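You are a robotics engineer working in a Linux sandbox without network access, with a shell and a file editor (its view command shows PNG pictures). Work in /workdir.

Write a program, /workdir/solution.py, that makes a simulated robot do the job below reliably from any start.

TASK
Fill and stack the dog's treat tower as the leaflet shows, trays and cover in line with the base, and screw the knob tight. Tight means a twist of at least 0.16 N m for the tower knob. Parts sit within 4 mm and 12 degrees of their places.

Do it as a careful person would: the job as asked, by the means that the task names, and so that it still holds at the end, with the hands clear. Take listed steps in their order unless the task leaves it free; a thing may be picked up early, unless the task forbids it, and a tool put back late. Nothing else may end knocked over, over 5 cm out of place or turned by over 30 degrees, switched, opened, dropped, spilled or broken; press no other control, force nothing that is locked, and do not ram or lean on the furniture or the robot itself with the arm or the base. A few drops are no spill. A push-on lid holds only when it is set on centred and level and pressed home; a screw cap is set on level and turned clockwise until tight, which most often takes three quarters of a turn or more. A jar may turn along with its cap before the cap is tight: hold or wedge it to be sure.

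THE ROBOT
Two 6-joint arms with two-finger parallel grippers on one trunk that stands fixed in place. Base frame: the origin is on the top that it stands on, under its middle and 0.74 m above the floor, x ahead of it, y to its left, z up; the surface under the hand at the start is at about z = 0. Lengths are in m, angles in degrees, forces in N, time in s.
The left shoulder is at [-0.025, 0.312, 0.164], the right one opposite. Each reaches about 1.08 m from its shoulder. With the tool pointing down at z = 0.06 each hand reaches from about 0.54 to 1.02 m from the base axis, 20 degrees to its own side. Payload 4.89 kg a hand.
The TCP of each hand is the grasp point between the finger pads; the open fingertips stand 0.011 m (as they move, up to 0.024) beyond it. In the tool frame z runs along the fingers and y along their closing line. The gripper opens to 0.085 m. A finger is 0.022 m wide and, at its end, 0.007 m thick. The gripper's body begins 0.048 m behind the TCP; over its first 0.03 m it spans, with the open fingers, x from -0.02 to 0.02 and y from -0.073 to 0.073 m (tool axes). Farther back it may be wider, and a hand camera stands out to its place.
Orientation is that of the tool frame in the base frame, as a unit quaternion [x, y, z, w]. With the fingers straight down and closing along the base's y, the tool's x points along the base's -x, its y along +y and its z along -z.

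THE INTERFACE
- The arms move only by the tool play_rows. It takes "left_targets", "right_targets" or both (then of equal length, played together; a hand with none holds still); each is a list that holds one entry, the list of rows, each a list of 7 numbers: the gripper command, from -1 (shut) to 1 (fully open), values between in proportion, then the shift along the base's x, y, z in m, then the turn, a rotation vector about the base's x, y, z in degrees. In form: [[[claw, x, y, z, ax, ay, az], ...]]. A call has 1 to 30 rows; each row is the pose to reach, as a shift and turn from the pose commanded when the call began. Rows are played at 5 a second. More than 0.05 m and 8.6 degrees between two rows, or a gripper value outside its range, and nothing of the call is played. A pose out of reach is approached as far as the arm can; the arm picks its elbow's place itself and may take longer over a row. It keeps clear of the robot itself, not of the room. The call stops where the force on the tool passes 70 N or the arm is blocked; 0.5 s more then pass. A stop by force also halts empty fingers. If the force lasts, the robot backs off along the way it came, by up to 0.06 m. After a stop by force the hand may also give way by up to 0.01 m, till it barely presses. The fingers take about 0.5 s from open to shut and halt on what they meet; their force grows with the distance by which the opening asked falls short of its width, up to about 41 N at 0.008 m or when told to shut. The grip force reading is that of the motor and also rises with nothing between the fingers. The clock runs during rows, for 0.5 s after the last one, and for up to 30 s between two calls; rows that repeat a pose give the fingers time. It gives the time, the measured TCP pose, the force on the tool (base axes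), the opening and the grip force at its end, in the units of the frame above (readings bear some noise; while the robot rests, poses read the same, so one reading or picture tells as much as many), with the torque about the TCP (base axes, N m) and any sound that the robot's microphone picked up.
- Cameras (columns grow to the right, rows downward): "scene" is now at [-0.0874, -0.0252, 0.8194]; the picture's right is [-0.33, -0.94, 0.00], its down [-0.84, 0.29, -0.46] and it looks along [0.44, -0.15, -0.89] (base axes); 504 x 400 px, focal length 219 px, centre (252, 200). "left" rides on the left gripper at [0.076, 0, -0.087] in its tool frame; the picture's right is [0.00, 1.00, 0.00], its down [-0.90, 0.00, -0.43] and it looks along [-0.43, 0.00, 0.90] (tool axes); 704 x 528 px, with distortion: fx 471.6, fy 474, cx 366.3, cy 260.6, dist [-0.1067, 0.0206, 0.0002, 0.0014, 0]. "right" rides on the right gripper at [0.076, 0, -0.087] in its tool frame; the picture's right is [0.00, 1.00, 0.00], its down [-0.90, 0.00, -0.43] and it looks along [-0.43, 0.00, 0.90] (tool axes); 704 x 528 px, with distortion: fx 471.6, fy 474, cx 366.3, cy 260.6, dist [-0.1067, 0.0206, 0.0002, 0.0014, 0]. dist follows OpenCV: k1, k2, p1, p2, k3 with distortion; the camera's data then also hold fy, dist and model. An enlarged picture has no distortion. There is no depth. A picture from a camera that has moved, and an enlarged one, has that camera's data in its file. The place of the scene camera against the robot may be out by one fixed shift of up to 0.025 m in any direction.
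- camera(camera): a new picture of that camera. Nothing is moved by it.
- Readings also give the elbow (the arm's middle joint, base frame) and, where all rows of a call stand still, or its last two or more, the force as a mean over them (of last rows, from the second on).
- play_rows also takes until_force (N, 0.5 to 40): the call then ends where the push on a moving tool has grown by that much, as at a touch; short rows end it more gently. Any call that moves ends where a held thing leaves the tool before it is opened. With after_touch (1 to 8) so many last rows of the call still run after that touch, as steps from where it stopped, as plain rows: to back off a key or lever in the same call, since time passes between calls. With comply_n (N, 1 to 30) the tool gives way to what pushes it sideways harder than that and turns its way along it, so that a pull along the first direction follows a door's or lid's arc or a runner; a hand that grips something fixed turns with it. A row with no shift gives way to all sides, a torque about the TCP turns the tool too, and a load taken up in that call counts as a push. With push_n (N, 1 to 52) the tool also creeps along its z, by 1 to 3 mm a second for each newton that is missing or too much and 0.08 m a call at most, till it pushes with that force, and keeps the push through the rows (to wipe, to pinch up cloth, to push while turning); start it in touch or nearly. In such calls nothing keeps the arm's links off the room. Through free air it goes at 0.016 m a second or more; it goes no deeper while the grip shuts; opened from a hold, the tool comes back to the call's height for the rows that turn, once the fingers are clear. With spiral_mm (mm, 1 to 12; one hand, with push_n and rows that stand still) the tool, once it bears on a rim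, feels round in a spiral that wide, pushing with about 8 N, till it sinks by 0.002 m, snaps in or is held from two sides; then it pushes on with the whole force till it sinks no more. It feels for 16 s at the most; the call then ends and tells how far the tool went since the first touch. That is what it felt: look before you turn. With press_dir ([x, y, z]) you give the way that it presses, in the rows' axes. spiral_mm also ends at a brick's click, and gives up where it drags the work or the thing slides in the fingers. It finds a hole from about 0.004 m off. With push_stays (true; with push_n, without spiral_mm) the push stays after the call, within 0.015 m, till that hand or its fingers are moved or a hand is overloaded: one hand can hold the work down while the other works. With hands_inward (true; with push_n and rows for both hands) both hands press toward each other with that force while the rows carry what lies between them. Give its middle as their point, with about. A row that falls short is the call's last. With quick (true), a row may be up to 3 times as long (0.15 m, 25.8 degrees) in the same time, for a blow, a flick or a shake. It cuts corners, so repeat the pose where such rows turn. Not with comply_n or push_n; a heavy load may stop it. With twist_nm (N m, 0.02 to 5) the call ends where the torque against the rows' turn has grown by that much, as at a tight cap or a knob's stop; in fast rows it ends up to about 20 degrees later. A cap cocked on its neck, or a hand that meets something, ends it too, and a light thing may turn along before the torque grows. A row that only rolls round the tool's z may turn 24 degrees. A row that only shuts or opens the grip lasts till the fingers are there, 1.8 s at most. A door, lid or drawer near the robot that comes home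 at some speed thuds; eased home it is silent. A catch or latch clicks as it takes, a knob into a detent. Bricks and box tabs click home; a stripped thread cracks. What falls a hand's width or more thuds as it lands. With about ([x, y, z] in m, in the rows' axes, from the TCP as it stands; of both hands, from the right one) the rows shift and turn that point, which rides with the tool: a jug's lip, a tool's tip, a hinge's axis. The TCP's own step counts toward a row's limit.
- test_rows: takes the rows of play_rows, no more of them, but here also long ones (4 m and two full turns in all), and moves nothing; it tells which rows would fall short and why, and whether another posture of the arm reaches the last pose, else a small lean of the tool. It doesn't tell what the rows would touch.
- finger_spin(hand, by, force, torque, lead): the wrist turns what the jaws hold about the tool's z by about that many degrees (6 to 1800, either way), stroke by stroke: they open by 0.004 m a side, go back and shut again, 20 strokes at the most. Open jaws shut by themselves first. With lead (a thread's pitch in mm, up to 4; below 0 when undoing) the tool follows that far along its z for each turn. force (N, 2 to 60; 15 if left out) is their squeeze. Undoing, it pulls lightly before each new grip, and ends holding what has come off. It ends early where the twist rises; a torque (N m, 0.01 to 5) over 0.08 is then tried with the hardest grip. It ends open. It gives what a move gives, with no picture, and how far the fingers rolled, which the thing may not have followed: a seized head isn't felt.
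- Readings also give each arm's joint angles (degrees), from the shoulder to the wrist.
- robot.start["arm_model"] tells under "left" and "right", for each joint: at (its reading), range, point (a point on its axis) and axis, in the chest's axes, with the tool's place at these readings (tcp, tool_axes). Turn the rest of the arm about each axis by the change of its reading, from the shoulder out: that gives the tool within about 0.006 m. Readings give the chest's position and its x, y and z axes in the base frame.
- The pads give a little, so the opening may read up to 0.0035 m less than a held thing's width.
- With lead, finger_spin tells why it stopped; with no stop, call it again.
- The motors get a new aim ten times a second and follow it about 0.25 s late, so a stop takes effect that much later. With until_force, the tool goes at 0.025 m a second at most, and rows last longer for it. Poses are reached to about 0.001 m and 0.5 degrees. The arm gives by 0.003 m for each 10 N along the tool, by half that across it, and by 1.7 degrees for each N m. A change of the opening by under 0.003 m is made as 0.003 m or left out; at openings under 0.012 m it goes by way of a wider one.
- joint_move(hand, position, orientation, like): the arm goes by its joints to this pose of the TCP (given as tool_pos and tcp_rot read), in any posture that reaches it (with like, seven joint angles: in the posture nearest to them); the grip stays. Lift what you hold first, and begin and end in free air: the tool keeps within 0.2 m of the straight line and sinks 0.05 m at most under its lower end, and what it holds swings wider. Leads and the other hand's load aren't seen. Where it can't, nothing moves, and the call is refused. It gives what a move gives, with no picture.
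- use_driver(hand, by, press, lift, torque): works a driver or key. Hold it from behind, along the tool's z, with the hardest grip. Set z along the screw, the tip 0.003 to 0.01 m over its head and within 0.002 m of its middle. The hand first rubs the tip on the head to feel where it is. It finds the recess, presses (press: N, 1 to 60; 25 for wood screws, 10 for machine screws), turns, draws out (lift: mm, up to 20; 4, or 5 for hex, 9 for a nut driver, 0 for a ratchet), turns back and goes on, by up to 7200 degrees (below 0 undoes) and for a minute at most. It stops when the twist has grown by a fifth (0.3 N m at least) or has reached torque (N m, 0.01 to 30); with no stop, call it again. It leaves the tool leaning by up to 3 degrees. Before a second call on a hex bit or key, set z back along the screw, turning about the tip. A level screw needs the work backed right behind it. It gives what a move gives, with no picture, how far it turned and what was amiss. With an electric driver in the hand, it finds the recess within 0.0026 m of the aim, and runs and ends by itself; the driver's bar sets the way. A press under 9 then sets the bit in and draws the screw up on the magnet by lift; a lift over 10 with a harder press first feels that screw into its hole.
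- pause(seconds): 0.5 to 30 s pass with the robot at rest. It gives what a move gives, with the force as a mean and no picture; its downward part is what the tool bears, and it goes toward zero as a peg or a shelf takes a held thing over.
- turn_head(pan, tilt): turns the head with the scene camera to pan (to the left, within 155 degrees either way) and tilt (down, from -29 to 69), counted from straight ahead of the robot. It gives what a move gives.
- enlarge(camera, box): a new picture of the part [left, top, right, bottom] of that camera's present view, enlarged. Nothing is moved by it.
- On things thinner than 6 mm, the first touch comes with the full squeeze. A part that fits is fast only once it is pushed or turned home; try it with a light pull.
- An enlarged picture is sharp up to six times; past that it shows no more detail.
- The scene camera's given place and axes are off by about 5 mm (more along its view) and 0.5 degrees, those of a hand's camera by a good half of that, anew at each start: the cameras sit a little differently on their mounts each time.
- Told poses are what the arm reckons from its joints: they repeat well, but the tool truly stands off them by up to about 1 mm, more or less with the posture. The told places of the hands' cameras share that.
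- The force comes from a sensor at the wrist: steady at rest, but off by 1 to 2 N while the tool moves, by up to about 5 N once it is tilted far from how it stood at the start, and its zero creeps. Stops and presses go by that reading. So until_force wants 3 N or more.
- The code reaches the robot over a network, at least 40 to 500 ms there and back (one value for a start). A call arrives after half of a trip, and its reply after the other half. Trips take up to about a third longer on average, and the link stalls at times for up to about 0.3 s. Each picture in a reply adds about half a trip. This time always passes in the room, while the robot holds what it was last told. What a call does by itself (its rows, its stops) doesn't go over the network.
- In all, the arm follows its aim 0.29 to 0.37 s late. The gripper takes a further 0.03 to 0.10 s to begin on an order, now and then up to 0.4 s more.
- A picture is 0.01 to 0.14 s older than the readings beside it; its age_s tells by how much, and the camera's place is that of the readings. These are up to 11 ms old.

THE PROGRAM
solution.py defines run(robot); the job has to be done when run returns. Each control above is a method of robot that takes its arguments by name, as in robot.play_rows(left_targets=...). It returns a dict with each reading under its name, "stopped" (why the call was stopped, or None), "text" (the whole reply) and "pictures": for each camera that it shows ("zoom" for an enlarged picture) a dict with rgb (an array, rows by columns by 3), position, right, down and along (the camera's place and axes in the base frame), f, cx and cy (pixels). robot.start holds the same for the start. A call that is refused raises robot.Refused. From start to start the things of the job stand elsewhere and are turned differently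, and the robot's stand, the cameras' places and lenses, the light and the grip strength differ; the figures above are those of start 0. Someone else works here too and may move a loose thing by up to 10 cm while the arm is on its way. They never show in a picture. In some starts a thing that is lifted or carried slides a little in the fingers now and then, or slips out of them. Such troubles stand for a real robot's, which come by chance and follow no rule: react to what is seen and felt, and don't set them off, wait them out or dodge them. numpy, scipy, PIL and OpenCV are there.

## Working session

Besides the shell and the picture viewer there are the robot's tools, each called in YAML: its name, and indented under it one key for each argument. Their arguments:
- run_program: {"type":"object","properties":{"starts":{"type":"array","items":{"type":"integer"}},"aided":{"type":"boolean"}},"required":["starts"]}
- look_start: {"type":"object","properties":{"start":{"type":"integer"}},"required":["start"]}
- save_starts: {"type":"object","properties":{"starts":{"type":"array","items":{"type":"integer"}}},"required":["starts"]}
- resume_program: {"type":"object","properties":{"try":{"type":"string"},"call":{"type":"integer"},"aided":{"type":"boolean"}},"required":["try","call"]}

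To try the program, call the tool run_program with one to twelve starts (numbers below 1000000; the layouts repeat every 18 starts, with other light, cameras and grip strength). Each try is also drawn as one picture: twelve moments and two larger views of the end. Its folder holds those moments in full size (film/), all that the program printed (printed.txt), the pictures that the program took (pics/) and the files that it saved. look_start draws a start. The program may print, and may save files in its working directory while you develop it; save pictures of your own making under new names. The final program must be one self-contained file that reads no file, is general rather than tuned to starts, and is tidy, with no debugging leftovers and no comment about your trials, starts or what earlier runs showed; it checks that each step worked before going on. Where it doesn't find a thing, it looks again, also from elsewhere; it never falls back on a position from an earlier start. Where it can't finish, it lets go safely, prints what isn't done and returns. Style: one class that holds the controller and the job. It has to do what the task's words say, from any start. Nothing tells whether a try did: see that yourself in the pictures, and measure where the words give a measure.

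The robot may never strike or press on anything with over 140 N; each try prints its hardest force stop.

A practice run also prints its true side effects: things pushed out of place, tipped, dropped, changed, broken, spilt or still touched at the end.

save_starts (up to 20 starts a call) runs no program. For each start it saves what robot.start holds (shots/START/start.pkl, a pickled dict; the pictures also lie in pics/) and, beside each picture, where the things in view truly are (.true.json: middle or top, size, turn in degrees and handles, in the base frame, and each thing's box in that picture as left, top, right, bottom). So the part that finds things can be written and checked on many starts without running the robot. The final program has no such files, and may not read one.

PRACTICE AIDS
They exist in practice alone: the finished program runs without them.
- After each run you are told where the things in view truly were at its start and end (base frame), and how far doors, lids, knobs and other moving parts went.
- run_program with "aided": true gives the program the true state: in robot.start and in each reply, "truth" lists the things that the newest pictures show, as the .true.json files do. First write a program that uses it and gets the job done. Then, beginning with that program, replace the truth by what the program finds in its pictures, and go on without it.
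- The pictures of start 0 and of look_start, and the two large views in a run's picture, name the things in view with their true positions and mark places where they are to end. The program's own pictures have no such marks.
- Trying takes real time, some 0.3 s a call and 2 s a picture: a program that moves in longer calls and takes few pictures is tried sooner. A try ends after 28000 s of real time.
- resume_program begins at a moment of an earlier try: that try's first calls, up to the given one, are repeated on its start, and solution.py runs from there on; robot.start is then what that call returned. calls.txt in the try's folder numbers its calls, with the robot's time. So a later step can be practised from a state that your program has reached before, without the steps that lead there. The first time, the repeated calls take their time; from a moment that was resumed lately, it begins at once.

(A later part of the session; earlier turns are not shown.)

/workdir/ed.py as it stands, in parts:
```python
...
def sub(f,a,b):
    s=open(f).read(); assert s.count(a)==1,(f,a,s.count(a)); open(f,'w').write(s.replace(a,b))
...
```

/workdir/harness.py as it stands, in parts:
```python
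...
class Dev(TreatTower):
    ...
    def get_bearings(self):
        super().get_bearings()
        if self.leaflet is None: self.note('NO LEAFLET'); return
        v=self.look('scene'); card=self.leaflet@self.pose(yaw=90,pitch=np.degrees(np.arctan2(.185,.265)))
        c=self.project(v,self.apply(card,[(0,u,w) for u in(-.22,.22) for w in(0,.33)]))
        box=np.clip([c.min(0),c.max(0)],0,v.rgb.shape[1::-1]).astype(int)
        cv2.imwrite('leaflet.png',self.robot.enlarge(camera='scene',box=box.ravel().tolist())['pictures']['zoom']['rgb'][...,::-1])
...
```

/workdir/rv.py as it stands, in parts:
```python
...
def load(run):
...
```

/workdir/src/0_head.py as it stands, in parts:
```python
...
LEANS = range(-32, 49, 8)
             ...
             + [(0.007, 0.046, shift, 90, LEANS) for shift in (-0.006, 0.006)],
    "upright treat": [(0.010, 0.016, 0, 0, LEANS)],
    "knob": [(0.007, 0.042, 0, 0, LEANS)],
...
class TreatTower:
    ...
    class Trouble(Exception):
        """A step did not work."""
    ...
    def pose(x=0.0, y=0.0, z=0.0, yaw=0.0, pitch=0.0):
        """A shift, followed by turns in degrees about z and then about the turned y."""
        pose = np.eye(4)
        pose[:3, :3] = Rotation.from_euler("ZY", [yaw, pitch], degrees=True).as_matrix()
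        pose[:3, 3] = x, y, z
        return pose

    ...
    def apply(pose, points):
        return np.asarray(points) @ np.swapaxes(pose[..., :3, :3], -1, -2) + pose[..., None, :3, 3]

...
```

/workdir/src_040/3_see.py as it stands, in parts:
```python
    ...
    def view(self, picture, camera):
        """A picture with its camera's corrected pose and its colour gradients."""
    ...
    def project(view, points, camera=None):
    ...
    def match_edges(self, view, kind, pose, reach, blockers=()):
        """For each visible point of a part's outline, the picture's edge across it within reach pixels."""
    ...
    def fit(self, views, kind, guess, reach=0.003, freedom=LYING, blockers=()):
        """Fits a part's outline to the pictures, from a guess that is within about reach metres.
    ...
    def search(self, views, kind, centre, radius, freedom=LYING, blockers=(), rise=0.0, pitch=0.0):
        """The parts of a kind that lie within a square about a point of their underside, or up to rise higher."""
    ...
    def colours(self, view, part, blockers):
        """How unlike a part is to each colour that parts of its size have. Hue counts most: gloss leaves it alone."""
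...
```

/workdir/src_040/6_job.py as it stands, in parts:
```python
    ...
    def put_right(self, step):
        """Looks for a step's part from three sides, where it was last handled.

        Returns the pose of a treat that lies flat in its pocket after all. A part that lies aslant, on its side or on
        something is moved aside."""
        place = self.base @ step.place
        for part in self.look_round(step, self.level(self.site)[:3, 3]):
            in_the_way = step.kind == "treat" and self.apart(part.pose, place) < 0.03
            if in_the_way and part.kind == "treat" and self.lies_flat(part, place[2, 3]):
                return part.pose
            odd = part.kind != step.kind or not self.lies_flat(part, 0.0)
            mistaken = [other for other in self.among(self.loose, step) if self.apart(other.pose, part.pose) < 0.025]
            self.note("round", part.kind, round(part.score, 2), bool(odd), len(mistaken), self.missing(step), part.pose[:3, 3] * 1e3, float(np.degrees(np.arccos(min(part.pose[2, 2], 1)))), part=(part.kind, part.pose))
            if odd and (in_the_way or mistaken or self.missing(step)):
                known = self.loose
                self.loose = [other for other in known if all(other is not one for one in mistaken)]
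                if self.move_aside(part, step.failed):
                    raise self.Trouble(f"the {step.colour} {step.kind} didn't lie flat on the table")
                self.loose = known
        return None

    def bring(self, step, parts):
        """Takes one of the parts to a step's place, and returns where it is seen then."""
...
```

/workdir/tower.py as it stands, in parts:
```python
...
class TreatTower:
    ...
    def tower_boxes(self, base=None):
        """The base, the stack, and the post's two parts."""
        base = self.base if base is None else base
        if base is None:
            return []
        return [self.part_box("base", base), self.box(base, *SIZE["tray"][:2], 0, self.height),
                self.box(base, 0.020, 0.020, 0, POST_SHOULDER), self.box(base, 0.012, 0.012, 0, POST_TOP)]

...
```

```bash
cd /workdir; sed -n 1,150p src/3_see.py; cat > u1.py <<'E'
from rv import *
np.set_printoptions(precision=1,suppress=True,linewidth=200)
T,S=load('041_start1040'); T.held=None
ss=[s for s in S if 195<s['n']<212 and s['camera']!='scene']; print([s['n'] for s in ss])
ss=ss[:3]; V=[view(T,s) for s in ss]
g=T.pose(.202,-.051,.062,94)
f=T.fit(V,'upright treat',g,.003,FALLEN,T.tower_boxes()); print(f.score,f.share,f.pose[:3,3]*1e3,T.yaw(f.pose))
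for p in T.search(V,'upright treat',np.array([.227,-.05,0]),.12,FALLEN,T.tower_boxes(),T.height+.01): print('found',p.score,p.pose[:3,3]*1e3)
ims=[]
for v in V:
    im=cv2.resize(v.rgb,None,fx=3,fy=3,interpolation=cv2.INTER_CUBIC)
    e=T.match_edges(v,'upright treat',f.pose,2,T.tower_boxes())
    if e:
        for a,b in T.project(v,T.apply(f.pose,e.points)): cv2.circle(im,(int(3*a+1),int(3*b+1)),1,(0,255,0),-1)
    u,c=(3*T.project(v,f.pose[None,:3,3])[0]).astype(int); ims.append(im[max(c-250,0):,max(u-250,0):][:500,:500]); print(T.colours(v,f,T.tower_boxes()))
cv2.imwrite('pics/a.png',np.hstack(ims)[...,::-1])
E
python3 u1.py
```

```text
    # ---------------------------------------------------------------- seeing

    @staticmethod
    def outline(kind):
        """Points on a part's edges, with their outward normals and the radius to which the edge is rounded.

        An edge with facing 1 shows only from in front of its wall, and one with -1 only from behind it."""
        def oval(x, y, a, b, step):
            angles = np.linspace(0, 2 * np.pi, max(10, int(np.pi * (a + b) / step)), endpoint=False)
            normals = np.c_[np.cos(angles) / a, np.sin(angles) / b]
            normals /= np.linalg.norm(normals, axis=1)[:, None]
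            return np.c_[x + a * np.cos(angles), y + b * np.sin(angles), normals]

        def oblong(x, a, b, step, corner):
            us, vs = (np.linspace(corner - half, half - corner, int(2 * half / step)) for half in (a, b))
            return np.array([(x + u, side * b, 0, side) for u in us for side in (-1, 1)]
                            + [(x + side * a, v, side, 0) for v in vs for side in (-1, 1)])

        def bone(x, y, radius, waist, step):
            centres = np.array([(i * x, j * y) for i in (-1, 1) for j in (-1, 1)])
            lobes = np.concatenate([oval(*centre, radius, radius, step) for centre in centres])
            rim = np.concatenate([oblong(0, x, waist, step, 0), lobes[np.any(np.abs(lobes[:, :2]) > (x, waist), 1)]])
            return rim[np.linalg.norm(rim[:, None, :2] - centres, axis=2).min(1) > radius - 1e-6]

        top = SIZE[kind][2]
        if kind == "base":
            plate = oblong(0, 0.1145, 0.0546, 0.006, 0.003)
            marks = [(0, 0.045, 0.0054, 0.005)] + [(i * x, y, 0.0023, 0.003) for i in (-1, 1)
                                                   for x, y in ((0.003, 0.0344), (0.008, 0.0393))]
            paws = np.concatenate([oval(x, j * y, a, b, 0.0015) for x, y, a, b in marks for j in (-1, 1)])
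            loops = [(plate, top - 0.006, 0.005, -1), (plate, 0.006, 0.005, 1), (paws, top + 0.0007, 0, 0)]
        elif kind == "upright tray":
            sides, feet = (np.array([(x, j * 0.0115, 0, j) for x in xs for j in (-1, 1)])
                           for xs in (np.linspace(-0.07, 0.07, 46), (-0.085, 0.085)))
            ends = np.array([(i * 0.085, y, i, 0) for i in (-1, 1) for y in np.linspace(-0.01, 0.01, 9)])
            loops = [(sides, 0.0515, 0, 0), (ends, 0.041, 0.017, 0), (feet, 0, 0, 1)]
        else:
            holes = [oval(0, 0, 0.0106, 0.0106, 0.003)]
            if kind == "treat":
                rim, holes, top = bone(0.016, 0.005, 0.0068, 0.0073, 0.0015), [], 0.0153
            elif kind == "upright treat":
                rim, holes, top = oblong(0, 0.0225, 0.0078, 0.0015, 0.001), [], 0.021
            elif kind == "washer":
                rim = oval(0, 0, 0.0188, 0.0188, 0.002)
            elif kind == "knob":
                angles = np.radians(np.arange(0, 360, 5))
                wave = (0.0196 + 0.0012 * np.cos(8 * angles)) * np.exp(1j * angles)
                normals = np.exp(1j * np.angle(np.roll(wave, -1) - np.roll(wave, 1))) * -1j
                rim, holes, top = np.c_[wave.real, wave.imag, normals.real, normals.imag], [], 0.0248
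            else:
                rim = bone(0.085, 0.012, 0.017, 0.0225, 0.003)
                if kind == "tray":
                    holes += [oblong(i * POCKET_X, 0.027, 0.0165, 0.003, 0.003) for i in (-1, 1)]
            foot = oval(0, 0, 0.017, 0.017, 0.003) if kind == "knob" else rim[::2]
            chamfer = 0.0012 if kind == "washer" else 0
            loops = [(rim, top, 0, 0), (foot, 0, 0, 1)] + [(hole, top - chamfer, 0, 0) for hole in holes]
        table = np.concatenate([np.c_[loop[:, :2], [z] * len(loop), loop[:, 2:], [(0, rounding, facing)] * len(loop)]
                                for loop, z, rounding, facing in loops])
        return SimpleNamespace(points=table[:, :3], normals=table[:, 3:6], rounding=table[:, 6], facing=table[:, 7])

    def own_boxes(self, hand):
        """Boxes round what a hand's camera may see of the robot: the shoulder and the fingers."""
        tool, half = self.tool(hand), self.width(hand) / 2
        tip = np.interp(2 * half, *FINGERTIP)
        shoulder = self.pose(*self.foot[hand], self.joints(hand, tool[None]).heading[0])
        boxes = [self.box(shoulder, 0.12, 0.12, 0, 0.225),
                 self.box(shoulder @ self.pose(y=SIDE[hand] * 0.13), 0.12, 0.15, 0.105, 0.225)]
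        for side in (-1, 1):
            boxes += [self.box(tool @ self.pose(y=side * (half + 0.004)), 0.024, 0.011, tip - 0.045, tip + 0.001),
                      self.box(tool @ self.pose(y=side * (half + 0.016)), 0.034, 0.036, tip - 0.09, tip - 0.036)]
        return boxes

    def view(self, picture, camera):
        """A picture with its camera's corrected pose and its colour gradients."""
        told = np.eye(4)
        told[:3, :3] = Rotation.from_matrix(np.c_[picture["right"], picture["down"], picture["along"]]).as_matrix()
        told[:3, 3] = picture["position"]
        if camera in SIDE:
            pose = self.tool(camera) @ np.linalg.inv(self.told(camera)) @ told @ self.mount[camera]
        else:
            pose = self.pose(*self.scene_shift) @ told
        tone = cv2.GaussianBlur(np.log(picture["rgb"].astype(np.float32) + 24), (0, 0), 0.8)
        gradient = [cv2.Sobel(tone, cv2.CV_32F, i, 1 - i, scale=0.125) for i in (1, 0)]
        return SimpleNamespace(
            rgb=picture["rgb"], tone=tone, gradient=gradient,
            noise=np.median(np.linalg.norm(gradient[0][::4, ::4], axis=2)),
            told=told, pose=pose, own=self.own_boxes(camera) if camera in SIDE else [],
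            matrix=np.array([[picture["f"], 0, picture["cx"]], [0, picture.get("fy", picture["f"]), picture["cy"]]]),
            dist=picture.get("dist", np.zeros(5)))

    def look(self, camera):
        return self.view(self.robot.camera(camera=camera)["pictures"][camera], camera)

    @staticmethod
    def project(view, points, camera=None):
        camera = view.pose if camera is None else camera
        local = (points - camera[:3, 3]) @ camera[:3, :3]
        x, y = np.moveaxis(np.clip(local[..., :2] / np.maximum(local[..., 2:], 1e-3), -1.5, 1.5), -1, 0)
        k1, k2, p1, p2, k3 = view.dist
        r = x * x + y * y
        gain = 1 + r * (k1 + r * (k2 + r * k3))
        bent = [x * gain + 2 * p1 * x * y + p2 * (r + 2 * x * x), y * gain + p1 * (r + 2 * y * y) + 2 * p2 * x * y]
        return np.stack(bent, -1) @ view.matrix[:, :2] + view.matrix[:, 2]

    @staticmethod
    def sample(image, pixels):
        return cv2.remap(image, pixels.astype(np.float32), None, cv2.INTER_LINEAR, borderMode=cv2.BORDER_REPLICATE)

    def in_sight(self, view, points, blockers=()):
        """Which points lie in the picture, with neither the robot nor one of the boxes in front of them."""
        pixels = self.project(view, points)
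        seen = np.all((pixels > 3) & (pixels < np.array(view.rgb.shape[1::-1]) - 4), -1)
        for middle, half in (*view.own, *blockers):
            eye = (view.pose[:3, 3] - middle[:3, 3]) @ middle[:3, :3]
            rays = (points - view.pose[:3, 3]) @ middle[:3, :3] + 1e-12
            near, far = (-np.sign(rays) * half - eye) / rays, (np.sign(rays) * half - eye) / rays
            seen &= (near.max(-1) < 0) | (near.max(-1) > np.minimum(far.min(-1), 0.995))
        return seen

    def hiders(self, kind, pose, blockers):
        """The boxes that may hide a part: the given ones and, for the base, what stands on it."""
        return [*blockers, *self.tower_boxes(pose)[1:]] if kind == "base" else blockers

    def match_edges(self, view, kind, pose, reach, blockers=()):
        """For each visible point of a part's outline, the picture's edge across it within reach pixels."""
        outline = self.outlines[kind]
        rays = outline.points - self.apply(np.linalg.inv(pose), view.pose[None, :3, 3])
        tangents = np.cross([0, 0, 1], outline.normals)
        across = np.cross(rays, tangents)
        points = outline.points + across * (outline.rounding / np.linalg.norm(across, axis=1))[:, None]
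        shown = outline.facing * np.sum(rays * outline.normals, 1) <= 0
        seen = shown & self.in_sight(view, self.apply(pose, points), self.hiders(kind, pose, blockers))
        if seen.sum() < 12:
            return None
        pixels = self.project(view, self.apply(pose, points[seen]))
        along = self.project(view, self.apply(pose, points[seen] + 0.001 * tangents[seen])) - pixels
        normals = along[:, ::-1] * [1, -1] / np.linalg.norm(along, axis=1)[:, None]
        steps = np.arange(-reach - 0.5, reach + 0.51, 0.5)
        gx, gy = (self.sample(g, pixels[:, None] + steps[:, None] * normals[:, None]) for g in view.gradient)
        nx, ny = normals.T[:, :, None, None]
        strength = np.linalg.norm(gx * nx + gy * ny, axis=2)
        sharp = (strength - 1.5 * np.linalg.norm(gx * ny - gy * nx, axis=2))[:, 1:-1] / view.noise
        before, middle, after = strength[:, :-2], strength[:, 1:-1], strength[:, 2:]
        peaks = (middle > before) & (middle >= after) & (sharp > 1.2)
        merit = peaks * np.clip(sharp, 0, 25) ** 0.5 * np.exp(-0.5 * (steps[1:-1] / (0.6 * reach)) ** 2)
        best = np.arange(len(pixels)), merit.argmax(1)
        curve = np.minimum(before[best] - 2 * middle[best] + after[best], -1e-9)
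        offsets = steps[1:-1][best[1]] + 0.25 * np.clip((before[best] - after[best]) / curve, -1, 1)
        weights = peaks[best] * np.clip(sharp[best] / 6, 0, 1) * np.where(outline.facing[seen] > 0, 0.3, 1)
        return SimpleNamespace(view=view, points=points[seen], normals=normals, weights=weights,
[206, 208, 210]
0.28795555106390175 0.872053872053872 [202.7 -51.4  62.8] 93.4011346996862
found 0.5912967197946201 [ 238.2 -104.3    7. ]
{'beige': np.float64(0.12603962522192189), 'red': np.float64(0.43494210761578594), 'green': np.float64(0.38691518044916057), 'brown': np.float64(0.2693192439754533)}
{'beige': np.float64(0.15184723465943534), 'red': np.float64(0.4809670029377854), 'green': np.float64(0.3420615619258656), 'brown': np.float64(0.31055686724552917)}
{'beige': np.float64(0.4012740051028099), 'red': np.float64(0.1039849120675895), 'green': np.float64(0.7792634874193217), 'brown': np.float64(0.1967110606940114)}
```

View /workdir/pics/a.png

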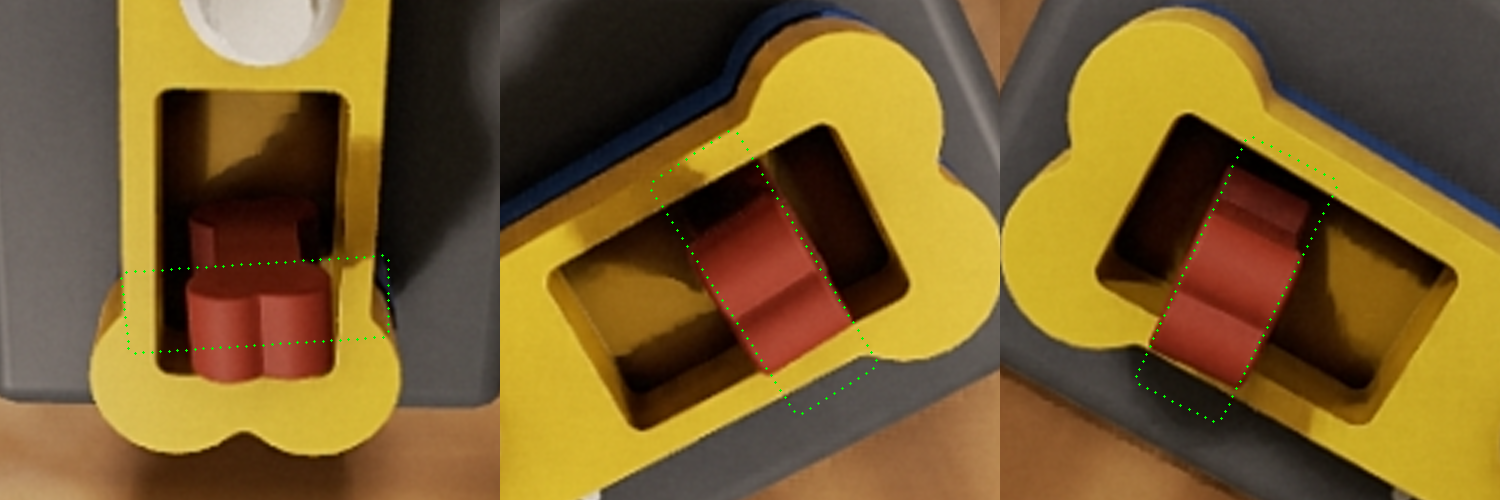

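```bash
cd /workdir; cat slips.py | head -30; for f in runs/0{20,21,23,25,27,28,30,31,36,37,38}_start*/log.txt; do s=${f#*start}; s=${s%%/*}; if [ $s -lt 1000 ]; then grep -H "TROUBLE" $f | grep -i "slip\|left the\|held\|fingers$\|didn't come up\|didn't get there" | cut -c1-200; fi; done | head -60
```

```text
import glob,re,collections
C=collections.Counter(); n=0
for f in sorted(glob.glob('/workdir/runs/0[23]*/log.txt')):
    L=open(f).read().split('\n'); n+=1; part=None; prev=''
    for l in L:
        m=re.search(r' plan (\w+) (\w+) (\(.*\))',l)
        if m: part=m.groups()
        m=re.search(r'TROUBLE (.*?) ([\d.]+) \[(.*)\]',l)
        if m and 'DROP' not in prev and part and re.search("left the tool|come up|slipped|turned in",m[1]) and (float(m[2])<20 or 'left the tool' in m[1] or float(m[2])<30 and part[1] in('tray','cover')):
            C[part[1]]+=1; print(f.split('/')[-2],part[0],part[1],part[2][:24],m[1][-30:] if 'left the' not in m[1] else 'left',m[2],m[3])
        prev=l
print(n,C)
runs/020_start9/log.txt:348 708s c75 TROUBLE the white washer didn't come up 31.20 [145.6 322.6  46.6]
runs/021_start6/log.txt:225 489s c89 TROUBLE the right hand didn't get there (stopped in row 18 (right hand): the held thing left the tool; the commanded pose is now the measured one) 0.00 [ 394.7 -24
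runs/021_start6/log.txt:260 574s c121 TROUBLE the right hand didn't get there (stopped in row 21 (right hand): the held thing left the tool; the commanded pose is now the measured one) 0.00 [ 330.5 -1
runs/023_start18/log.txt:145 281s c59 TROUBLE the yellow tray didn't come up 0.00 [140.6 104.4  71.2]
runs/023_start27/log.txt:285 564s c105 TROUBLE the green treat didn't come up 0.00 [458.1 183.5  76.5]
runs/023_start27/log.txt:423 813s c146 TROUBLE the left hand didn't get there (out of reach) 38.00 [178.3 196.4  25.3]
runs/023_start27/log.txt:461 889s c176 TROUBLE the left hand didn't get there (out of reach) 37.60 [179.2 195.1  25.5]
runs/023_start4/log.txt:509 1153s c137 TROUBLE the left hand didn't get there (out of reach) 85.30 [-145.2  518.9  270. ]
runs/023_start4/log.txt:601 1394s c174 TROUBLE the left hand didn't get there (out of reach) 85.30 [-145.5  519.2  269.8]
runs/023_start4/log.txt:693 1632s c211 TROUBLE the left hand didn't get there (out of reach) 85.30 [-144.5  519.9  270. ]
runs/023_start4/log.txt:785 1872s c248 TROUBLE the left hand didn't get there (out of reach) 85.30 [-145.3  520.3  270.5]
runs/027_start24/log.txt:143 327s c104 TROUBLE the right hand didn't get there (stopped in row 16 (right hand): the arm was blocked (arm near the robot's body); the commanded pose is now the measured 
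runs/027_start24/log.txt:168 384s c141 TROUBLE the right hand didn't get there (stopped in row 16 (right hand): the arm was blocked (arm near the robot's body); the commanded pose is now the measured 
runs/027_start24/log.txt:193 442s c176 TROUBLE the right hand didn't get there (stopped in row 16 (right hand): the arm was blocked (arm near the robot's body); the commanded pose is now the measured 
runs/027_start24/log.txt:218 500s c211 TROUBLE the right hand didn't get there (stopped in row 16 (right hand): the arm was blocked (arm near the robot's body); the commanded pose is now the measured 
runs/027_start24/log.txt:243 557s c247 TROUBLE the right hand didn't get there (stopped in row 16 (right hand): the arm was blocked (arm near the robot's body); the commanded pose is now the measured 
runs/027_start31/log.txt:85 197s c64 TROUBLE the blue tray didn't come up 0.00 [ 357.8 -398.3   70.9]
runs/027_start36/log.txt:447 1032s c271 TROUBLE the purple tray didn't come up 0.00 [ 187.3 -514.7   69.7]
runs/028_start48/log.txt:145 323s c84 TROUBLE the left hand didn't get there (stopped in row 5 (left hand): the held thing left the tool; the commanded pose is now the measured one) 0.00 [253.6 366.8 
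runs/028_start48/log.txt:198 448s c130 TROUBLE the right hand didn't get there (stopped in row 10 (right hand): the held thing left the tool; the commanded pose is now the measured one) 0.00 [ 364.7 -
runs/028_start55/log.txt:285 699s c146 TROUBLE the left hand didn't get there (stopped in row 15 (left hand): the held thing left the tool; the commanded pose is now the measured one) 0.00 [ 295.2 -17
runs/028_start56/log.txt:367 735s c160 TROUBLE the orange cover didn't come up 0.00 [428.3 169.5  68.3]
runs/028_start57/log.txt:325 790s c114 TROUBLE the orange cover didn't come up 0.00 [465.3  92.8  69.8]
runs/028_start62/log.txt:268 604s c105 TROUBLE the teal tray didn't come up 6.80 [269.9 182.8  72.5]
runs/031_start74/log.txt:89 199s c96 TROUBLE0 the right hand didn't get there (out of reach)
runs/031_start74/log.txt:144 324s c141 TROUBLE0 the right hand didn't get there (out of reach)
runs/031_start75/log.txt:209 525s c237 TROUBLE0 the yellow upturned tray didn't come up
runs/031_start79/log.txt:90 230s c97 TROUBLE0 the left hand didn't get there (out of reach)
runs/031_start79/log.txt:145 375s c144 TROUBLE0 the left hand didn't get there (out of reach)
runs/031_start80/log.txt:89 220s c97 TROUBLE0 the right hand didn't get there (out of reach)
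runs/031_start80/log.txt:144 360s c144 TROUBLE0 the right hand didn't get there (out of reach)
runs/036_start104/log.txt:295 722s c156 TROUBLE the left hand didn't get there (stopped in row 9 (left hand): the held thing left the tool; the commanded pose is now the measured one) 0.00 [270.8 157.
runs/036_start104/log.txt:337 826s c186 TROUBLE the left hand didn't get there (stopped in row 8 (left hand): the held thing left the tool; the commanded pose is now the measured one) 4.00 [ 253.1 -18
runs/036_start106/log.txt:83 190s c108 TROUBLE the blue tray didn't come up 22.50 [ 269.6 -366.3   71.7]
runs/036_start107/log.txt:88 210s c112 TROUBLE the blue tray didn't come up 0.00 [ 357.9 -182.5   70.5]
runs/036_start107/log.txt:250 539s c166 TROUBLE the purple tray didn't come up 0.00 [ 263.1 -161.6   72.4]
runs/036_start107/log.txt:292 624s c192 TROUBLE the left hand didn't get there (stopped in row 10 (left hand): the held thing left the tool; the commanded pose is now the measured one) 0.00 [ 215.1 -1
runs/036_start117/log.txt:353 732s c145 TROUBLE the white washer didn't come up 37.10 [143.1 327.9  44.3]
runs/036_start118/log.txt:310 648s c174 TROUBLE the right hand didn't get there (stopped in row 7 (right hand): the held thing left the tool; the commanded pose is now the measured one) 0.00 [256.7 14
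runs/036_start119/log.txt:281 640s c136 TROUBLE the left hand didn't get there (stopped in row 10 (left hand): the held thing left the tool; the commanded pose is now the measured one) 0.00 [242.4 -45
runs/036_start119/log.txt:366 845s c185 TROUBLE the orange cover didn't come up 0.00 [461.9 397.7  67. ]
runs/037_start120/log.txt:293 650s c182 TROUBLE the left hand didn't get there (stopped in row 8 (left hand): the held thing left the tool; the commanded pose is now the measured one) 0.00 [233.4 446.
runs/037_start120/log.txt:895 2088s c600 TROUBLE the right hand didn't get there (stopped in row 9 (right hand): the held thing left the tool; the commanded pose is now the measured one) 0.00 [322.2 -
runs/037_start127/log.txt:467 998s c278 TROUBLE the yellow tray didn't come up 0.00 [ 21.7 189.2  70.7]
runs/038_start129/log.txt:273 637s c165 TROUBLE the right hand didn't get there (stopped in row 10 (right hand): the held thing left the tool; the commanded pose is now the measured one) 0.00 [130.2  
runs/038_start131/log.txt:166 386s c102 TROUBLE the left hand didn't get there (stopped in row 22 (left hand): the held thing left the tool; the commanded pose is now the measured one) 0.00 [320.7 -93
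runs/038_start131/log.txt:498 1189s c328 TROUBLE the left hand didn't get there (stopped in row 15 (left hand): the held thing left the tool; the commanded pose is now the measured one) 0.00 [126.9 -3
```

```bash
cd /workdir; python3 - <<'E'
from ed import *
sub('src/0_head.py','''"upright treat": [(0.010, 0.016, 0, 0, LEANS)],''','''"upright treat": [(0.010, 0.016, 0, 0, LEANS)] + [(0.020, 0.016, shift, 0, LEANS) for shift in (-0.015, 0.015)],''')
sub('src/6_job.py','''                self.loose = known
''','''                self.loose = known
                if in_the_way:
                    raise self.Trouble(f"a {step.colour} treat is stuck in its pocket")
''')
E
./build.sh; cmp harness.py solution.py; sed -i 's/arctan2(.185,.265)/arctan2(.15,.265)/' harness.py; cp harness.py solution.py; python3 -c "import tower"
```

```text
(no output)
```

run_program:
  starts: [1033,1034,1035,139,141,142,143,144,145,150,151,168]
  aided: true

```text
start 1033: the program ran to its end; ended at 1547 s after 718 calls; force stops 0; side effects: none; picture: runs/042_start1033/film.png
truly, at the start (base frame, m): tower base middle [0.333, 0.122, 0.077], turned -92.0 degrees; blue swing tray middle [0.371, -0.152, 0.012], turned -82.0 degrees; beige bone treat middle [0.222, 0.065, 0.008], turned -90.0 degrees; beige bone treat middle [0.161, -0.039, 0.008], turned -121.0 degrees; yellow swing tray middle [0.183, 0.301, 0.012], turned 68.0 degrees; red bone treat middle [0.286, -0.222, 0.008], turned -121.0 degrees; red bone treat middle [0.572, -0.09, 0.008], turned 85.0 degrees; purple swing tray middle [0.486, -0.308, 0.012], turned -3.0 degrees; green bone treat middle [0.459, -0.166, 0.008], turned 21.0 degrees; green bone treat middle [0.468, -0.225, 0.008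], turned -140.0 degrees; teal swing tray middle [0.339, 0.38, 0.012], turned -85.0 degrees; brown bone treat middle [0.266, -0.108, 0.008], turned 24.0 degrees; brown bone treat middle [0.492, 0.056, 0.008], turned -36.0 degrees; orange tower cover middle [0.566, 0.47, 0.006], turned -172.0 degrees; thick washer middle [0.465, 0.242, 0.005], turned -180.0 degrees; tower knob middle [0.522, 0.135, 0.014], turned -68.0 degrees
truly, at the end (base frame, m): tower base middle [0.331, 0.123, 0.077], turned -91.0 degrees; blue swing tray middle [0.331, 0.122, 0.036], turned -91.0 degrees; yellow swing tray middle [0.331, 0.123, 0.059], turned 89.0 degrees; purple swing tray middle [0.331, 0.123, 0.082], turned 89.0 degrees; teal swing tray middle [0.331, 0.122, 0.105], turned -90.0 degrees; brown bone treat middle [0.332, 0.066, 0.105], turned 87.0 degrees; brown bone treat middle [0.334, 0.177, 0.105], turned -90.0 degrees; orange tower cover middle [0.432, 0.186, 0.006], turned -90.0 degrees; thick washer middle [0.473, 0.242, 0.005], turned -178.0 degrees; tower knob middle [0.522, 0.135, 0.014], turned -68.0 degrees; leaflet middle [0.678, 0.167, 0.133], turned -92.0 degrees
Stopped because no hand can take the orange cover to its place.
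Not done: orange cover, white washer, red knob

start 1034: the program ran to its end; ended at 1463 s after 595 calls; force stops 0; side effects: none; picture: runs/042_start1034/film.png
truly, at the start (base frame, m): tower base middle [0.312, -0.121, 0.077], turned -85.0 degrees; blue swing tray middle [0.341, -0.432, 0.012], turned -77.0 degrees; beige bone treat middle [0.456, -0.489, 0.008], turned -178.0 degrees; beige bone treat middle [0.49, -0.07, 0.008], turned 94.0 degrees; yellow swing tray middle [0.104, 0.164, 0.012], turned -72.0 degrees; red bone treat middle [0.559, -0.634, 0.008], turned 45.0 degrees; red bone treat middle [0.347, -0.287, 0.008], turned -168.0 degrees; purple swing tray middle [0.184, -0.533, 0.012], turned 74.0 degrees; green bone treat middle [0.606, -0.507, 0.008], turned -180.0 degrees; green bone treat middle [0.464, -0.427, 0.008], turned -175.0 degrees; teal swing tray middle [0.279, 0.13, 0.012], turned -79.0 degrees; brown bone treat middle [0.455, -0.546, 0.008], turned -41.0 degrees; brown bone treat middle [0.208, -0.321, 0.008], turned 109.0 degrees; orange tower cover middle [0.453, 0.253, 0.006], turned -145.0 degrees; thick washer middle [0.431, -0.076, 0.005], turned 173.0 degrees; tower knob middle [0.453, -0.142, 0.014], turned -69.0 degrees
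truly, at the end (base frame, m): tower base middle [0.312, -0.12, 0.077], turned -85.0 degrees; blue swing tray middle [0.312, -0.12, 0.036], turned -85.0 degrees; yellow swing tray middle [0.312, -0.12, 0.059], turned -85.0 degrees; purple swing tray middle [0.312, -0.12, 0.082], turned 96.0 degrees; teal swing tray middle [0.312, -0.121, 0.105], turned -85.0 degrees; orange tower cover middle [0.312, -0.12, 0.122], turned -84.0 degrees; thick washer middle [0.312, -0.12, 0.133], turned 133.0 degrees; tower knob middle [0.312, -0.12, 0.153], turned -86.0 degrees
The tower is filled and stacked, and its knob is tight.

start 1035: the program ran to its end; ended at 1593 s after 681 calls; force stops 0; side effects: none; picture: runs/042_start1035/film.png
truly, at the start (base frame, m): tower base middle [0.296, 0.036, 0.077], turned -82.0 degrees; blue swing tray middle [0.353, -0.215, 0.012], turned 98.0 degrees; beige bone treat middle [0.447, -0.407, 0.008], turned -153.0 degrees; beige bone treat middle [0.135, -0.123, 0.008], turned 91.0 degrees; yellow swing tray middle [0.12, 0.021, 0.012], turned 88.0 degrees; red bone treat middle [0.256, -0.42, 0.008], turned -102.0 degrees; purple swing tray middle [0.262, -0.239, 0.012], turned -90.0 degrees; green bone treat middle [0.44, -0.342, 0.008], turned 131.0 degrees; green bone treat middle [0.445, 0.182, 0.008], turned 1.0 degrees; teal swing tray middle [0.283, 0.26, 0.012], turned 4.0 degrees; brown bone treat middle [0.606, -0.17, 0.008], turned -11.0 degrees; brown bone treat middle [0.515, -0.181, 0.008], turned 150.0 degrees; orange tower cover middle [0.439, 0.334, 0.006], turned -87.0 degrees; thick washer middle [0.14, 0.332, 0.005], turned -2.0 degrees; tower knob middle [0.429, -0.029, 0.014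], turned -107.0 degrees; leaflet middle [0.637, 0.138, 0.133], turned -100.0 degrees
truly, at the end (base frame, m): tower base middle [0.295, 0.037, 0.077], turned -82.0 degrees; blue swing tray middle [0.296, 0.037, 0.036], turned 98.0 degrees; yellow swing tray middle [0.296, 0.037, 0.059], turned 98.0 degrees; purple swing tray middle [0.295, 0.037, 0.082], turned -83.0 degrees; teal swing tray middle [0.296, 0.037, 0.105], turned -83.0 degrees; orange tower cover middle [0.295, 0.037, 0.122], turned -81.0 degrees; thick washer middle [0.296, 0.037, 0.133], turned -31.0 degrees; tower knob middle [0.295, 0.037, 0.153], turned -126.0 degrees
The tower is filled and stacked, and its knob is tight.

start 139: the program ran to its end; ended at 1091 s after 406 calls; force stops 0; side effects: none; picture: runs/042_start139/film.png
truly, at the start (base frame, m): tower base middle [0.316, -0.051, 0.077], turned -97.0 degrees; blue swing tray middle [0.36, -0.34, 0.012], turned -93.0 degrees; beige bone treat middle [0.47, -0.214, 0.008], turned 68.0 degrees; beige bone treat middle [0.443, -0.12, 0.008], turned 24.0 degrees; yellow swing tray middle [0.145, 0.197, 0.012], turned -162.0 degrees; red bone treat middle [0.456, -0.047, 0.008], turned -31.0 degrees; red bone treat middle [0.415, -0.49, 0.008], turned -115.0 degrees; purple swing tray middle [0.116, -0.185, 0.012], turned 117.0 degrees; green bone treat middle [0.46, -0.317, 0.008], turned 96.0 degrees; green bone treat middle [0.53, -0.344, 0.008], turned -177.0 degrees; teal swing tray middle [0.326, 0.337, 0.012], turned 94.0 degrees; brown bone treat middle [0.481, -0.43, 0.008], turned -147.0 degrees; brown bone treat middle [0.62, -0.399, 0.008], turned 115.0 degrees; orange tower cover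 middle [0.455, 0.204, 0.006], turned 76.0 degrees; thick washer middle [0.487, 0.027, 0.005], turned -153.0 degrees; tower knob middle [0.259, -0.249, 0.014], turned 26.0 degrees
truly, at the end (base frame, m): tower base middle [0.315, -0.049, 0.077], turned -98.0 degrees; blue swing tray middle [0.315, -0.049, 0.036], turned -97.0 degrees; yellow swing tray middle [0.315, -0.05, 0.059], turned -98.0 degrees; purple swing tray middle [0.315, -0.049, 0.082], turned 83.0 degrees; teal swing tray middle [0.316, -0.049, 0.105], turned 82.0 degrees; orange tower cover middle [0.316, -0.049, 0.122], turned 82.0 degrees; thick washer middle [0.315, -0.049, 0.133], turned -160.0 degrees; tower knob middle [0.315, -0.049, 0.153], turned -50.0 degrees
The tower is filled and stacked, and its knob is tight.

start 141: the program ran to its end; ended at 1203 s after 443 calls; force stops 0; side effects: none; picture: runs/042_start141/film.png
truly, at the start (base frame, m): tower base middle [0.199, 0.011, 0.077], turned 177.0 degrees; blue swing tray middle [0.431, -0.317, 0.012], turned -116.0 degrees; beige bone treat middle [0.416, -0.056, 0.008], turned -82.0 degrees; beige bone treat middle [0.403, 0.025, 0.008], turned -45.0 degrees; yellow swing tray middle [0.167, 0.224, 0.012], turned 151.0 degrees; red bone treat middle [0.588, -0.322, 0.008], turned 151.0 degrees; red bone treat middle [0.535, -0.285, 0.008], turned 90.0 degrees; purple swing tray middle [0.251, -0.326, 0.012], turned -83.0 degrees; green bone treat middle [0.527, -0.468, 0.008], turned -108.0 degrees; green bone treat middle [0.503, 0.128, 0.008], turned -179.0 degrees; teal swing tray middle [0.332, 0.263, 0.012], turned -98.0 degrees; brown bone treat middle [0.13, -0.209, 0.008], turned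 -171.0 degrees; brown bone treat middle [0.236, -0.16, 0.008], turned -89.0 degrees; orange tower cover middle [0.56, 0.247, 0.006], turned -3.0 degrees; thick washer middle [0.51, -0.028, 0.005], turned -4.0 degrees; tower knob middle [0.486, -0.145, 0.014], turned 120.0 degrees
truly, at the end (base frame, m): tower base middle [0.199, 0.01, 0.077], turned 177.0 degrees; blue swing tray middle [0.198, 0.01, 0.036], turned 177.0 degrees; beige bone treat middle [0.139, 0.013, 0.036], turned 177.0 degrees; beige bone treat middle [0.255, 0.007, 0.036], turned -3.0 degrees; yellow swing tray middle [0.198, 0.01, 0.059], turned 177.0 degrees; purple swing tray middle [0.199, 0.011, 0.082], turned -3.0 degrees; teal swing tray middle [0.199, 0.01, 0.105], turned 178.0 degrees; brown bone treat middle [0.257, 0.007, 0.105], turned 178.0 degrees; brown bone treat middle [0.14, 0.012, 0.105], turned -3.0 degrees; orange tower cover middle [0.199, 0.01, 0.122], turned -2.0 degrees; thick washer middle [0.199, 0.01, 0.133], turned -15.0 degrees; tower knob middle [0.199, 0.01, 0.153], turned 132.0 degrees
The tower is filled and stacked, and its knob is tight.

start 142: the program ran to its end; ended at 1049 s after 478 calls; force stops 0; side effects: none; picture: runs/042_start142/film.png
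truly, at the start (base frame, m): tower base middle [0.209, 0.036, 0.077], turned -70.0 degrees; blue swing tray middle [0.261, -0.425, 0.012], turned -97.0 degrees; beige bone treat middle [0.389, 0.005, 0.008], turned 150.0 degrees; beige bone treat middle [0.487, 0.054, 0.008], turned -126.0 degrees; yellow swing tray middle [0.047, 0.262, 0.012], turned -4.0 degrees; red bone treat middle [0.575, -0.394, 0.008], turned -130.0 degrees; red bone treat middle [0.232, -0.192, 0.008], turned -170.0 degrees; purple swing tray middle [0.095, -0.219, 0.012], turned -76.0 degrees; green bone treat middle [0.458, -0.403, 0.008], turned 73.0 degrees; green bone treat middle [0.348, -0.061, 0.008], turned 92.0 degrees; teal swing tray middle [0.277, 0.323, 0.012], turned -71.0 degrees; brown bone treat middle [0.363, -0.3, 0.008], turned -142.0 degrees; brown bone treat middle [0.542, -0.26, 0.008], turned -3.0 degrees; orange tower cover middle [0.441, 0.243, 0.006], turned 106.0 degrees; thick washer middle [0.396, 0.092, 0.005], turned -143.0 degrees; tower knob middle [0.421, -0.149, 0.014], turned -58.0 degrees
truly, at the end (base frame, m): tower base middle [0.209, 0.035, 0.077], turned -70.0 degrees; blue swing tray middle [0.209, 0.036, 0.036], turned -71.0 degrees; yellow swing tray middle [0.208, 0.036, 0.059], turned -70.0 degrees; purple swing tray middle [0.208, 0.036, 0.082], turned -70.0 degrees; teal swing tray middle [0.208, 0.035, 0.105], turned -70.0 degrees; orange tower cover middle [0.209, 0.036, 0.122], turned 109.0 degrees; thick washer middle [0.209, 0.036, 0.133], turned -139.0 degrees; tower knob middle [0.209, 0.035, 0.153], turned -70.0 degrees
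The tower is filled and stacked, and its knob is tight.

start 143: the program ran to its end; ended at 934 s after 401 calls; force stops 0; side effects: none; picture: runs/042_start143/film.png
truly, at the start (base frame, m): tower base middle [0.282, 0.071, 0.077], turned -125.0 degrees; blue swing tray middle [0.354, -0.241, 0.012], turned -93.0 degrees; beige bone treat middle [0.437, -0.16, 0.008], turned 180.0 degrees; beige bone treat middle [0.465, -0.103, 0.008], turned -94.0 degrees; yellow swing tray middle [0.193, 0.292, 0.012], turned 8.0 degrees; red bone treat middle [0.451, 0.018, 0.008], turned 107.0 degrees; red bone treat middle [0.094, -0.212, 0.008], turned -67.0 degrees; purple swing tray middle [0.264, -0.217, 0.012], turned -89.0 degrees; green bone treat middle [0.093, -0.136, 0.008], turned -37.0 degrees; green bone treat middle [0.536, -0.102, 0.008], turned 168.0 degrees; teal swing tray middle [0.378, 0.327, 0.012], turned -92.0 degrees; brown bone treat middle [0.564, -0.224, 0.008], turned -5.0 degrees; brown bone treat middle [0.448, 0.192, 0.008], turned -123.0 degrees; orange tower cover middle [0.559, 0.391, 0.006], turned 18.0 degrees; thick washer middle [0.519, 0.184, 0.005], turned -109.0 degrees; tower knob middle [0.444, 0.115, 0.014], turned -115.0 degrees
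truly, at the end (base frame, m): tower base middle [0.281, 0.072, 0.077], turned -125.0 degrees; blue swing tray middle [0.281, 0.072, 0.036], turned -125.0 degrees; yellow swing tray middle [0.281, 0.072, 0.059], turned 56.0 degrees; purple swing tray middle [0.281, 0.072, 0.082], turned -125.0 degrees; green bone treat middle [0.315, 0.121, 0.082], turned -126.0 degrees; teal swing tray middle [0.281, 0.071, 0.105], turned -125.0 degrees; orange tower cover middle [0.282, 0.072, 0.122], turned 55.0 degrees; thick washer middle [0.281, 0.071, 0.133], turned -110.0 degrees; tower knob middle [0.281, 0.072, 0.153], turned -80.0 degrees
The tower is filled and stacked, and its knob is tight.

start 144: the program ran to its end; ended at 1104 s after 465 calls; force stops 0; side effects: none; picture: runs/042_start144/film.png
truly, at the start (base frame, m): tower base middle [0.237, -0.122, 0.077], turned 38.0 degrees; blue swing tray middle [0.336, -0.509, 0.012], turned -95.0 degrees; beige bone treat middle [0.495, -0.429, 0.008], turned 167.0 degrees; beige bone treat middle [0.438, -0.026, 0.008], turned -168.0 degrees; yellow swing tray middle [0.195, 0.089, 0.012], turned 164.0 degrees; red bone treat middle [0.279, -0.29, 0.008], turned -108.0 degrees; red bone treat middle [0.599, -0.484, 0.008], turned -99.0 degrees; green bone treat middle [0.503, -0.504, 0.008], turned -29.0 degrees; green bone treat middle [0.428, -0.662, 0.008], turned 93.0 degrees; teal swing tray middle [0.355, 0.148, 0.012], turned -93.0 degrees; brown bone treat middle [0.491, -0.122, 0.008], turned -142.0 degrees; brown bone treat middle [0.503, -0.288, 0.008], turned 66.0 degrees; orange tower cover middle [0.451, 0.17, 0.006], turned -96.0 degrees; thick washer middle [0.521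, -0.053, 0.005], turned -7.0 degrees; tower knob middle [0.417, -0.196, 0.014], turned -111.0 degrees; leaflet middle [0.683, -0.11, 0.133], turned -91.0 degrees
truly, at the end (base frame, m): tower base middle [0.237, -0.121, 0.077], turned 38.0 degrees; blue swing tray middle [0.237, -0.122, 0.036], turned -142.0 degrees; yellow swing tray middle [0.237, -0.121, 0.059], turned -142.0 degrees; purple swing tray middle [0.237, -0.121, 0.082], turned 38.0 degrees; teal swing tray middle [0.237, -0.121, 0.105], turned -143.0 degrees; orange tower cover middle [0.236, -0.121, 0.122], turned -142.0 degrees; thick washer middle [0.237, -0.121, 0.133], turned -12.0 degrees; tower knob middle [0.237, -0.121, 0.153], turned -97.0 degrees
The tower is filled and stacked, and its knob is tight.

start 145: the program ran to its end; ended at 994 s after 412 calls; force stops 0; side effects: none; picture: runs/042_start145/film.png
truly, at the start (base frame, m): tower base middle [0.261, -0.03, 0.077], turned -85.0 degrees; blue swing tray middle [0.305, -0.275, 0.012], turned -88.0 degrees; beige bone treat middle [0.112, -0.07, 0.008], turned -165.0 degrees; beige bone treat middle [0.134, 0.011, 0.008], turned -51.0 degrees; yellow swing tray middle [0.073, 0.228, 0.012], turned -141.0 degrees; red bone treat middle [0.398, -0.304, 0.008], turned -138.0 degrees; red bone treat middle [0.381, -0.389, 0.008], turned 35.0 degrees; purple swing tray middle [0.213, -0.304, 0.012], turned -86.0 degrees; green bone treat middle [0.268, -0.461, 0.008], turned -131.0 degrees; green bone treat middle [0.512, -0.371, 0.008], turned 139.0 degrees; teal swing tray middle [0.267, 0.276, 0.012], turned -86.0 degrees; brown bone treat middle [0.471, -0.166, 0.008], turned 141.0 degrees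; brown bone treat middle [0.388, -0.076, 0.008], turned 114.0 degrees; orange tower cover middle [0.519, 0.313, 0.006], turned -16.0 degrees; thick washer middle [0.401, -0.228, 0.005], turned -162.0 degrees; tower knob middle [0.396, 0.054, 0.014], turned -170.0 degrees
truly, at the end (base frame, m): tower base middle [0.26, -0.03, 0.077], turned -85.0 degrees; blue swing tray middle [0.26, -0.03, 0.036], turned -85.0 degrees; yellow swing tray middle [0.26, -0.029, 0.059], turned -84.0 degrees; purple swing tray middle [0.261, -0.029, 0.082], turned -86.0 degrees; teal swing tray middle [0.26, -0.03, 0.105], turned -85.0 degrees; brown bone treat middle [0.267, -0.089, 0.105], turned 92.0 degrees; orange tower cover middle [0.261, -0.029, 0.122], turned -84.0 degrees; thick washer middle [0.261, -0.03, 0.133], turned -157.0 degrees; tower knob middle [0.26, -0.03, 0.153], turned -175.0 degrees
The tower is filled and stacked, and its knob is tight.

start 150: the program ran to its end; ended at 1054 s after 451 calls; force stops 0; side effects: none; picture: runs/042_start150/film.png
truly, at the start (base frame, m): tower base middle [0.209, 0.004, 0.077], turned 11.0 degrees; blue swing tray middle [0.434, -0.263, 0.012], turned -69.0 degrees; beige bone treat middle [0.454, -0.466, 0.008], turned 163.0 degrees; beige bone treat middle [0.12, -0.249, 0.008], turned 96.0 degrees; yellow swing tray middle [0.18, 0.265, 0.012], turned -92.0 degrees; red bone treat middle [0.171, -0.134, 0.008], turned 141.0 degrees; purple swing tray middle [0.294, -0.289, 0.012], turned -99.0 degrees; green bone treat middle [0.644, -0.369, 0.008], turned -3.0 degrees; green bone treat middle [0.175, -0.231, 0.008], turned -85.0 degrees; teal swing tray middle [0.358, 0.22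, 0.012], turned -73.0 degrees; brown bone treat middle [0.465, -0.08, 0.008], turned -35.0 degrees; brown bone treat middle [0.271, -0.135, 0.008], turned -89.0 degrees; orange tower cover middle [0.568, 0.198, 0.006], turned 17.0 degrees; thick washer middle [0.387, 0.027, 0.005], turned 103.0 degrees; tower knob middle [0.451, 0.023, 0.014], turned -76.0 degrees; leaflet middle [0.679, -0.092, 0.133], turned -91.0 degrees
truly, at the end (base frame, m): tower base middle [0.208, 0.003, 0.077], turned 10.0 degrees; blue swing tray middle [0.207, 0.003, 0.036], turned -169.0 degrees; yellow swing tray middle [0.208, 0.004, 0.059], turned 10.0 degrees; red bone treat middle [0.152, -0.005, 0.059], turned -170.0 degrees; purple swing tray middle [0.208, 0.004, 0.082], turned 11.0 degrees; green bone treat middle [0.15, -0.006, 0.082], turned -170.0 degrees; teal swing tray middle [0.208, 0.004, 0.105], turned 11.0 degrees; brown bone treat middle [0.149, -0.006, 0.105], turned -169.0 degrees; orange tower cover middle [0.208, 0.004, 0.122], turned 10.0 degrees; thick washer middle [0.207, 0.004, 0.133], turned 129.0 degrees; tower knob middle [0.208, 0.003, 0.153], turned 170.0 degrees
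The tower is filled and stacked, and its knob is tight.

start 151: the program ran to its end; ended at 1056 s after 404 calls; force stops 0; side effects: none; picture: runs/042_start151/film.png
truly, at the start (base frame, m): tower base middle [0.333, 0.122, 0.077], turned -92.0 degrees; blue swing tray middle [0.371, -0.152, 0.012], turned -82.0 degrees; beige bone treat middle [0.222, 0.065, 0.008], turned -90.0 degrees; beige bone treat middle [0.161, -0.039, 0.008], turned -121.0 degrees; yellow swing tray middle [0.183, 0.301, 0.012], turned 68.0 degrees; red bone treat middle [0.286, -0.222, 0.008], turned -121.0 degrees; red bone treat middle [0.572, -0.09, 0.008], turned 85.0 degrees; purple swing tray middle [0.486, -0.308, 0.012], turned -3.0 degrees; green bone treat middle [0.459, -0.166, 0.008], turned 21.0 degrees; green bone treat middle [0.468, -0.225, 0.008], turned -140.0 degrees; teal swing tray middle [0.339, 0.38, 0.012], turned -85.0 degrees; brown bone treat middle [0.266, -0.108, 0.008], turned 24.0 degrees; brown bone treat middle [0.492, 0.056, 0.008], turned -36.0 degrees; orange tower cover middle [0.566, 0.47, 0.006], turned -172.0 degrees; thick washer middle [0.465, 0.242, 0.005], turned -180.0 degrees; tower knob middle [0.522, 0.135, 0.014], turned -68.0 degrees
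truly, at the end (base frame, m): tower base middle [0.332, 0.124, 0.077], turned -92.0 degrees; blue swing tray middle [0.333, 0.124, 0.036], turned -92.0 degrees; yellow swing tray middle [0.332, 0.124, 0.059], turned 88.0 degrees; purple swing tray middle [0.333, 0.123, 0.082], turned 88.0 degrees; teal swing tray middle [0.332, 0.124, 0.105], turned -91.0 degrees; orange tower cover middle [0.332, 0.124, 0.122], turned -91.0 degrees; thick washer middle [0.332, 0.124, 0.133], turned 179.0 degrees; tower knob middle [0.332, 0.124, 0.153], turned -46.0 degrees
The tower is filled and stacked, and its knob is tight.

start 168: the program ran to its end; ended at 987 s after 432 calls; force stops 0; side effects: none; picture: runs/042_start168/film.png
truly, at the start (base frame, m): tower base middle [0.209, 0.004, 0.077], turned 11.0 degrees; blue swing tray middle [0.434, -0.263, 0.012], turned -69.0 degrees; beige bone treat middle [0.454, -0.466, 0.008], turned 163.0 degrees; beige bone treat middle [0.12, -0.249, 0.008], turned 96.0 degrees; yellow swing tray middle [0.18, 0.265, 0.012], turned -92.0 degrees; red bone treat middle [0.171, -0.134, 0.008], turned 141.0 degrees; red bone treat middle [0.293, -0.487, 0.008], turned -128.0 degrees; purple swing tray middle [0.294, -0.289, 0.012], turned -99.0 degrees; green bone treat middle [0.644, -0.369, 0.008], turned -3.0 degrees; green bone treat middle [0.175, -0.231, 0.008], turned -85.0 degrees; teal swing tray middle [0.358, 0.22, 0.012], turned -73.0 degrees; brown bone treat middle [0.465, -0.08, 0.008], turned -35.0 degrees; brown bone treat middle [0.271, -0.135, 0.008], turned -89.0 degrees; orange tower cover middle [0.568, 0.198, 0.006], turned 17.0 degrees; thick washer middle [0.387, 0.027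, 0.005], turned 103.0 degrees; tower knob middle [0.451, 0.023, 0.014], turned -76.0 degrees
truly, at the end (base frame, m): tower base middle [0.207, 0.003, 0.077], turned 11.0 degrees; blue swing tray middle [0.207, 0.003, 0.036], turned -169.0 degrees; beige bone treat middle [0.264, 0.013, 0.036], turned 9.0 degrees; yellow swing tray middle [0.207, 0.002, 0.059], turned 11.0 degrees; red bone treat middle [0.151, -0.01, 0.059], turned -170.0 degrees; purple swing tray middle [0.207, 0.002, 0.082], turned 12.0 degrees; green bone treat middle [0.151, -0.01, 0.082], turned -168.0 degrees; teal swing tray middle [0.207, 0.003, 0.105], turned 11.0 degrees; brown bone treat middle [0.15, -0.01, 0.105], turned -170.0 degrees; orange tower cover middle [0.207, 0.003, 0.122], turned 10.0 degrees; thick washer middle [0.208, 0.003, 0.133], turned 128.0 degrees; tower knob middle [0.207, 0.003, 0.153], turned -80.0 degrees
The tower is filled and stacked, and its knob is tight.
```

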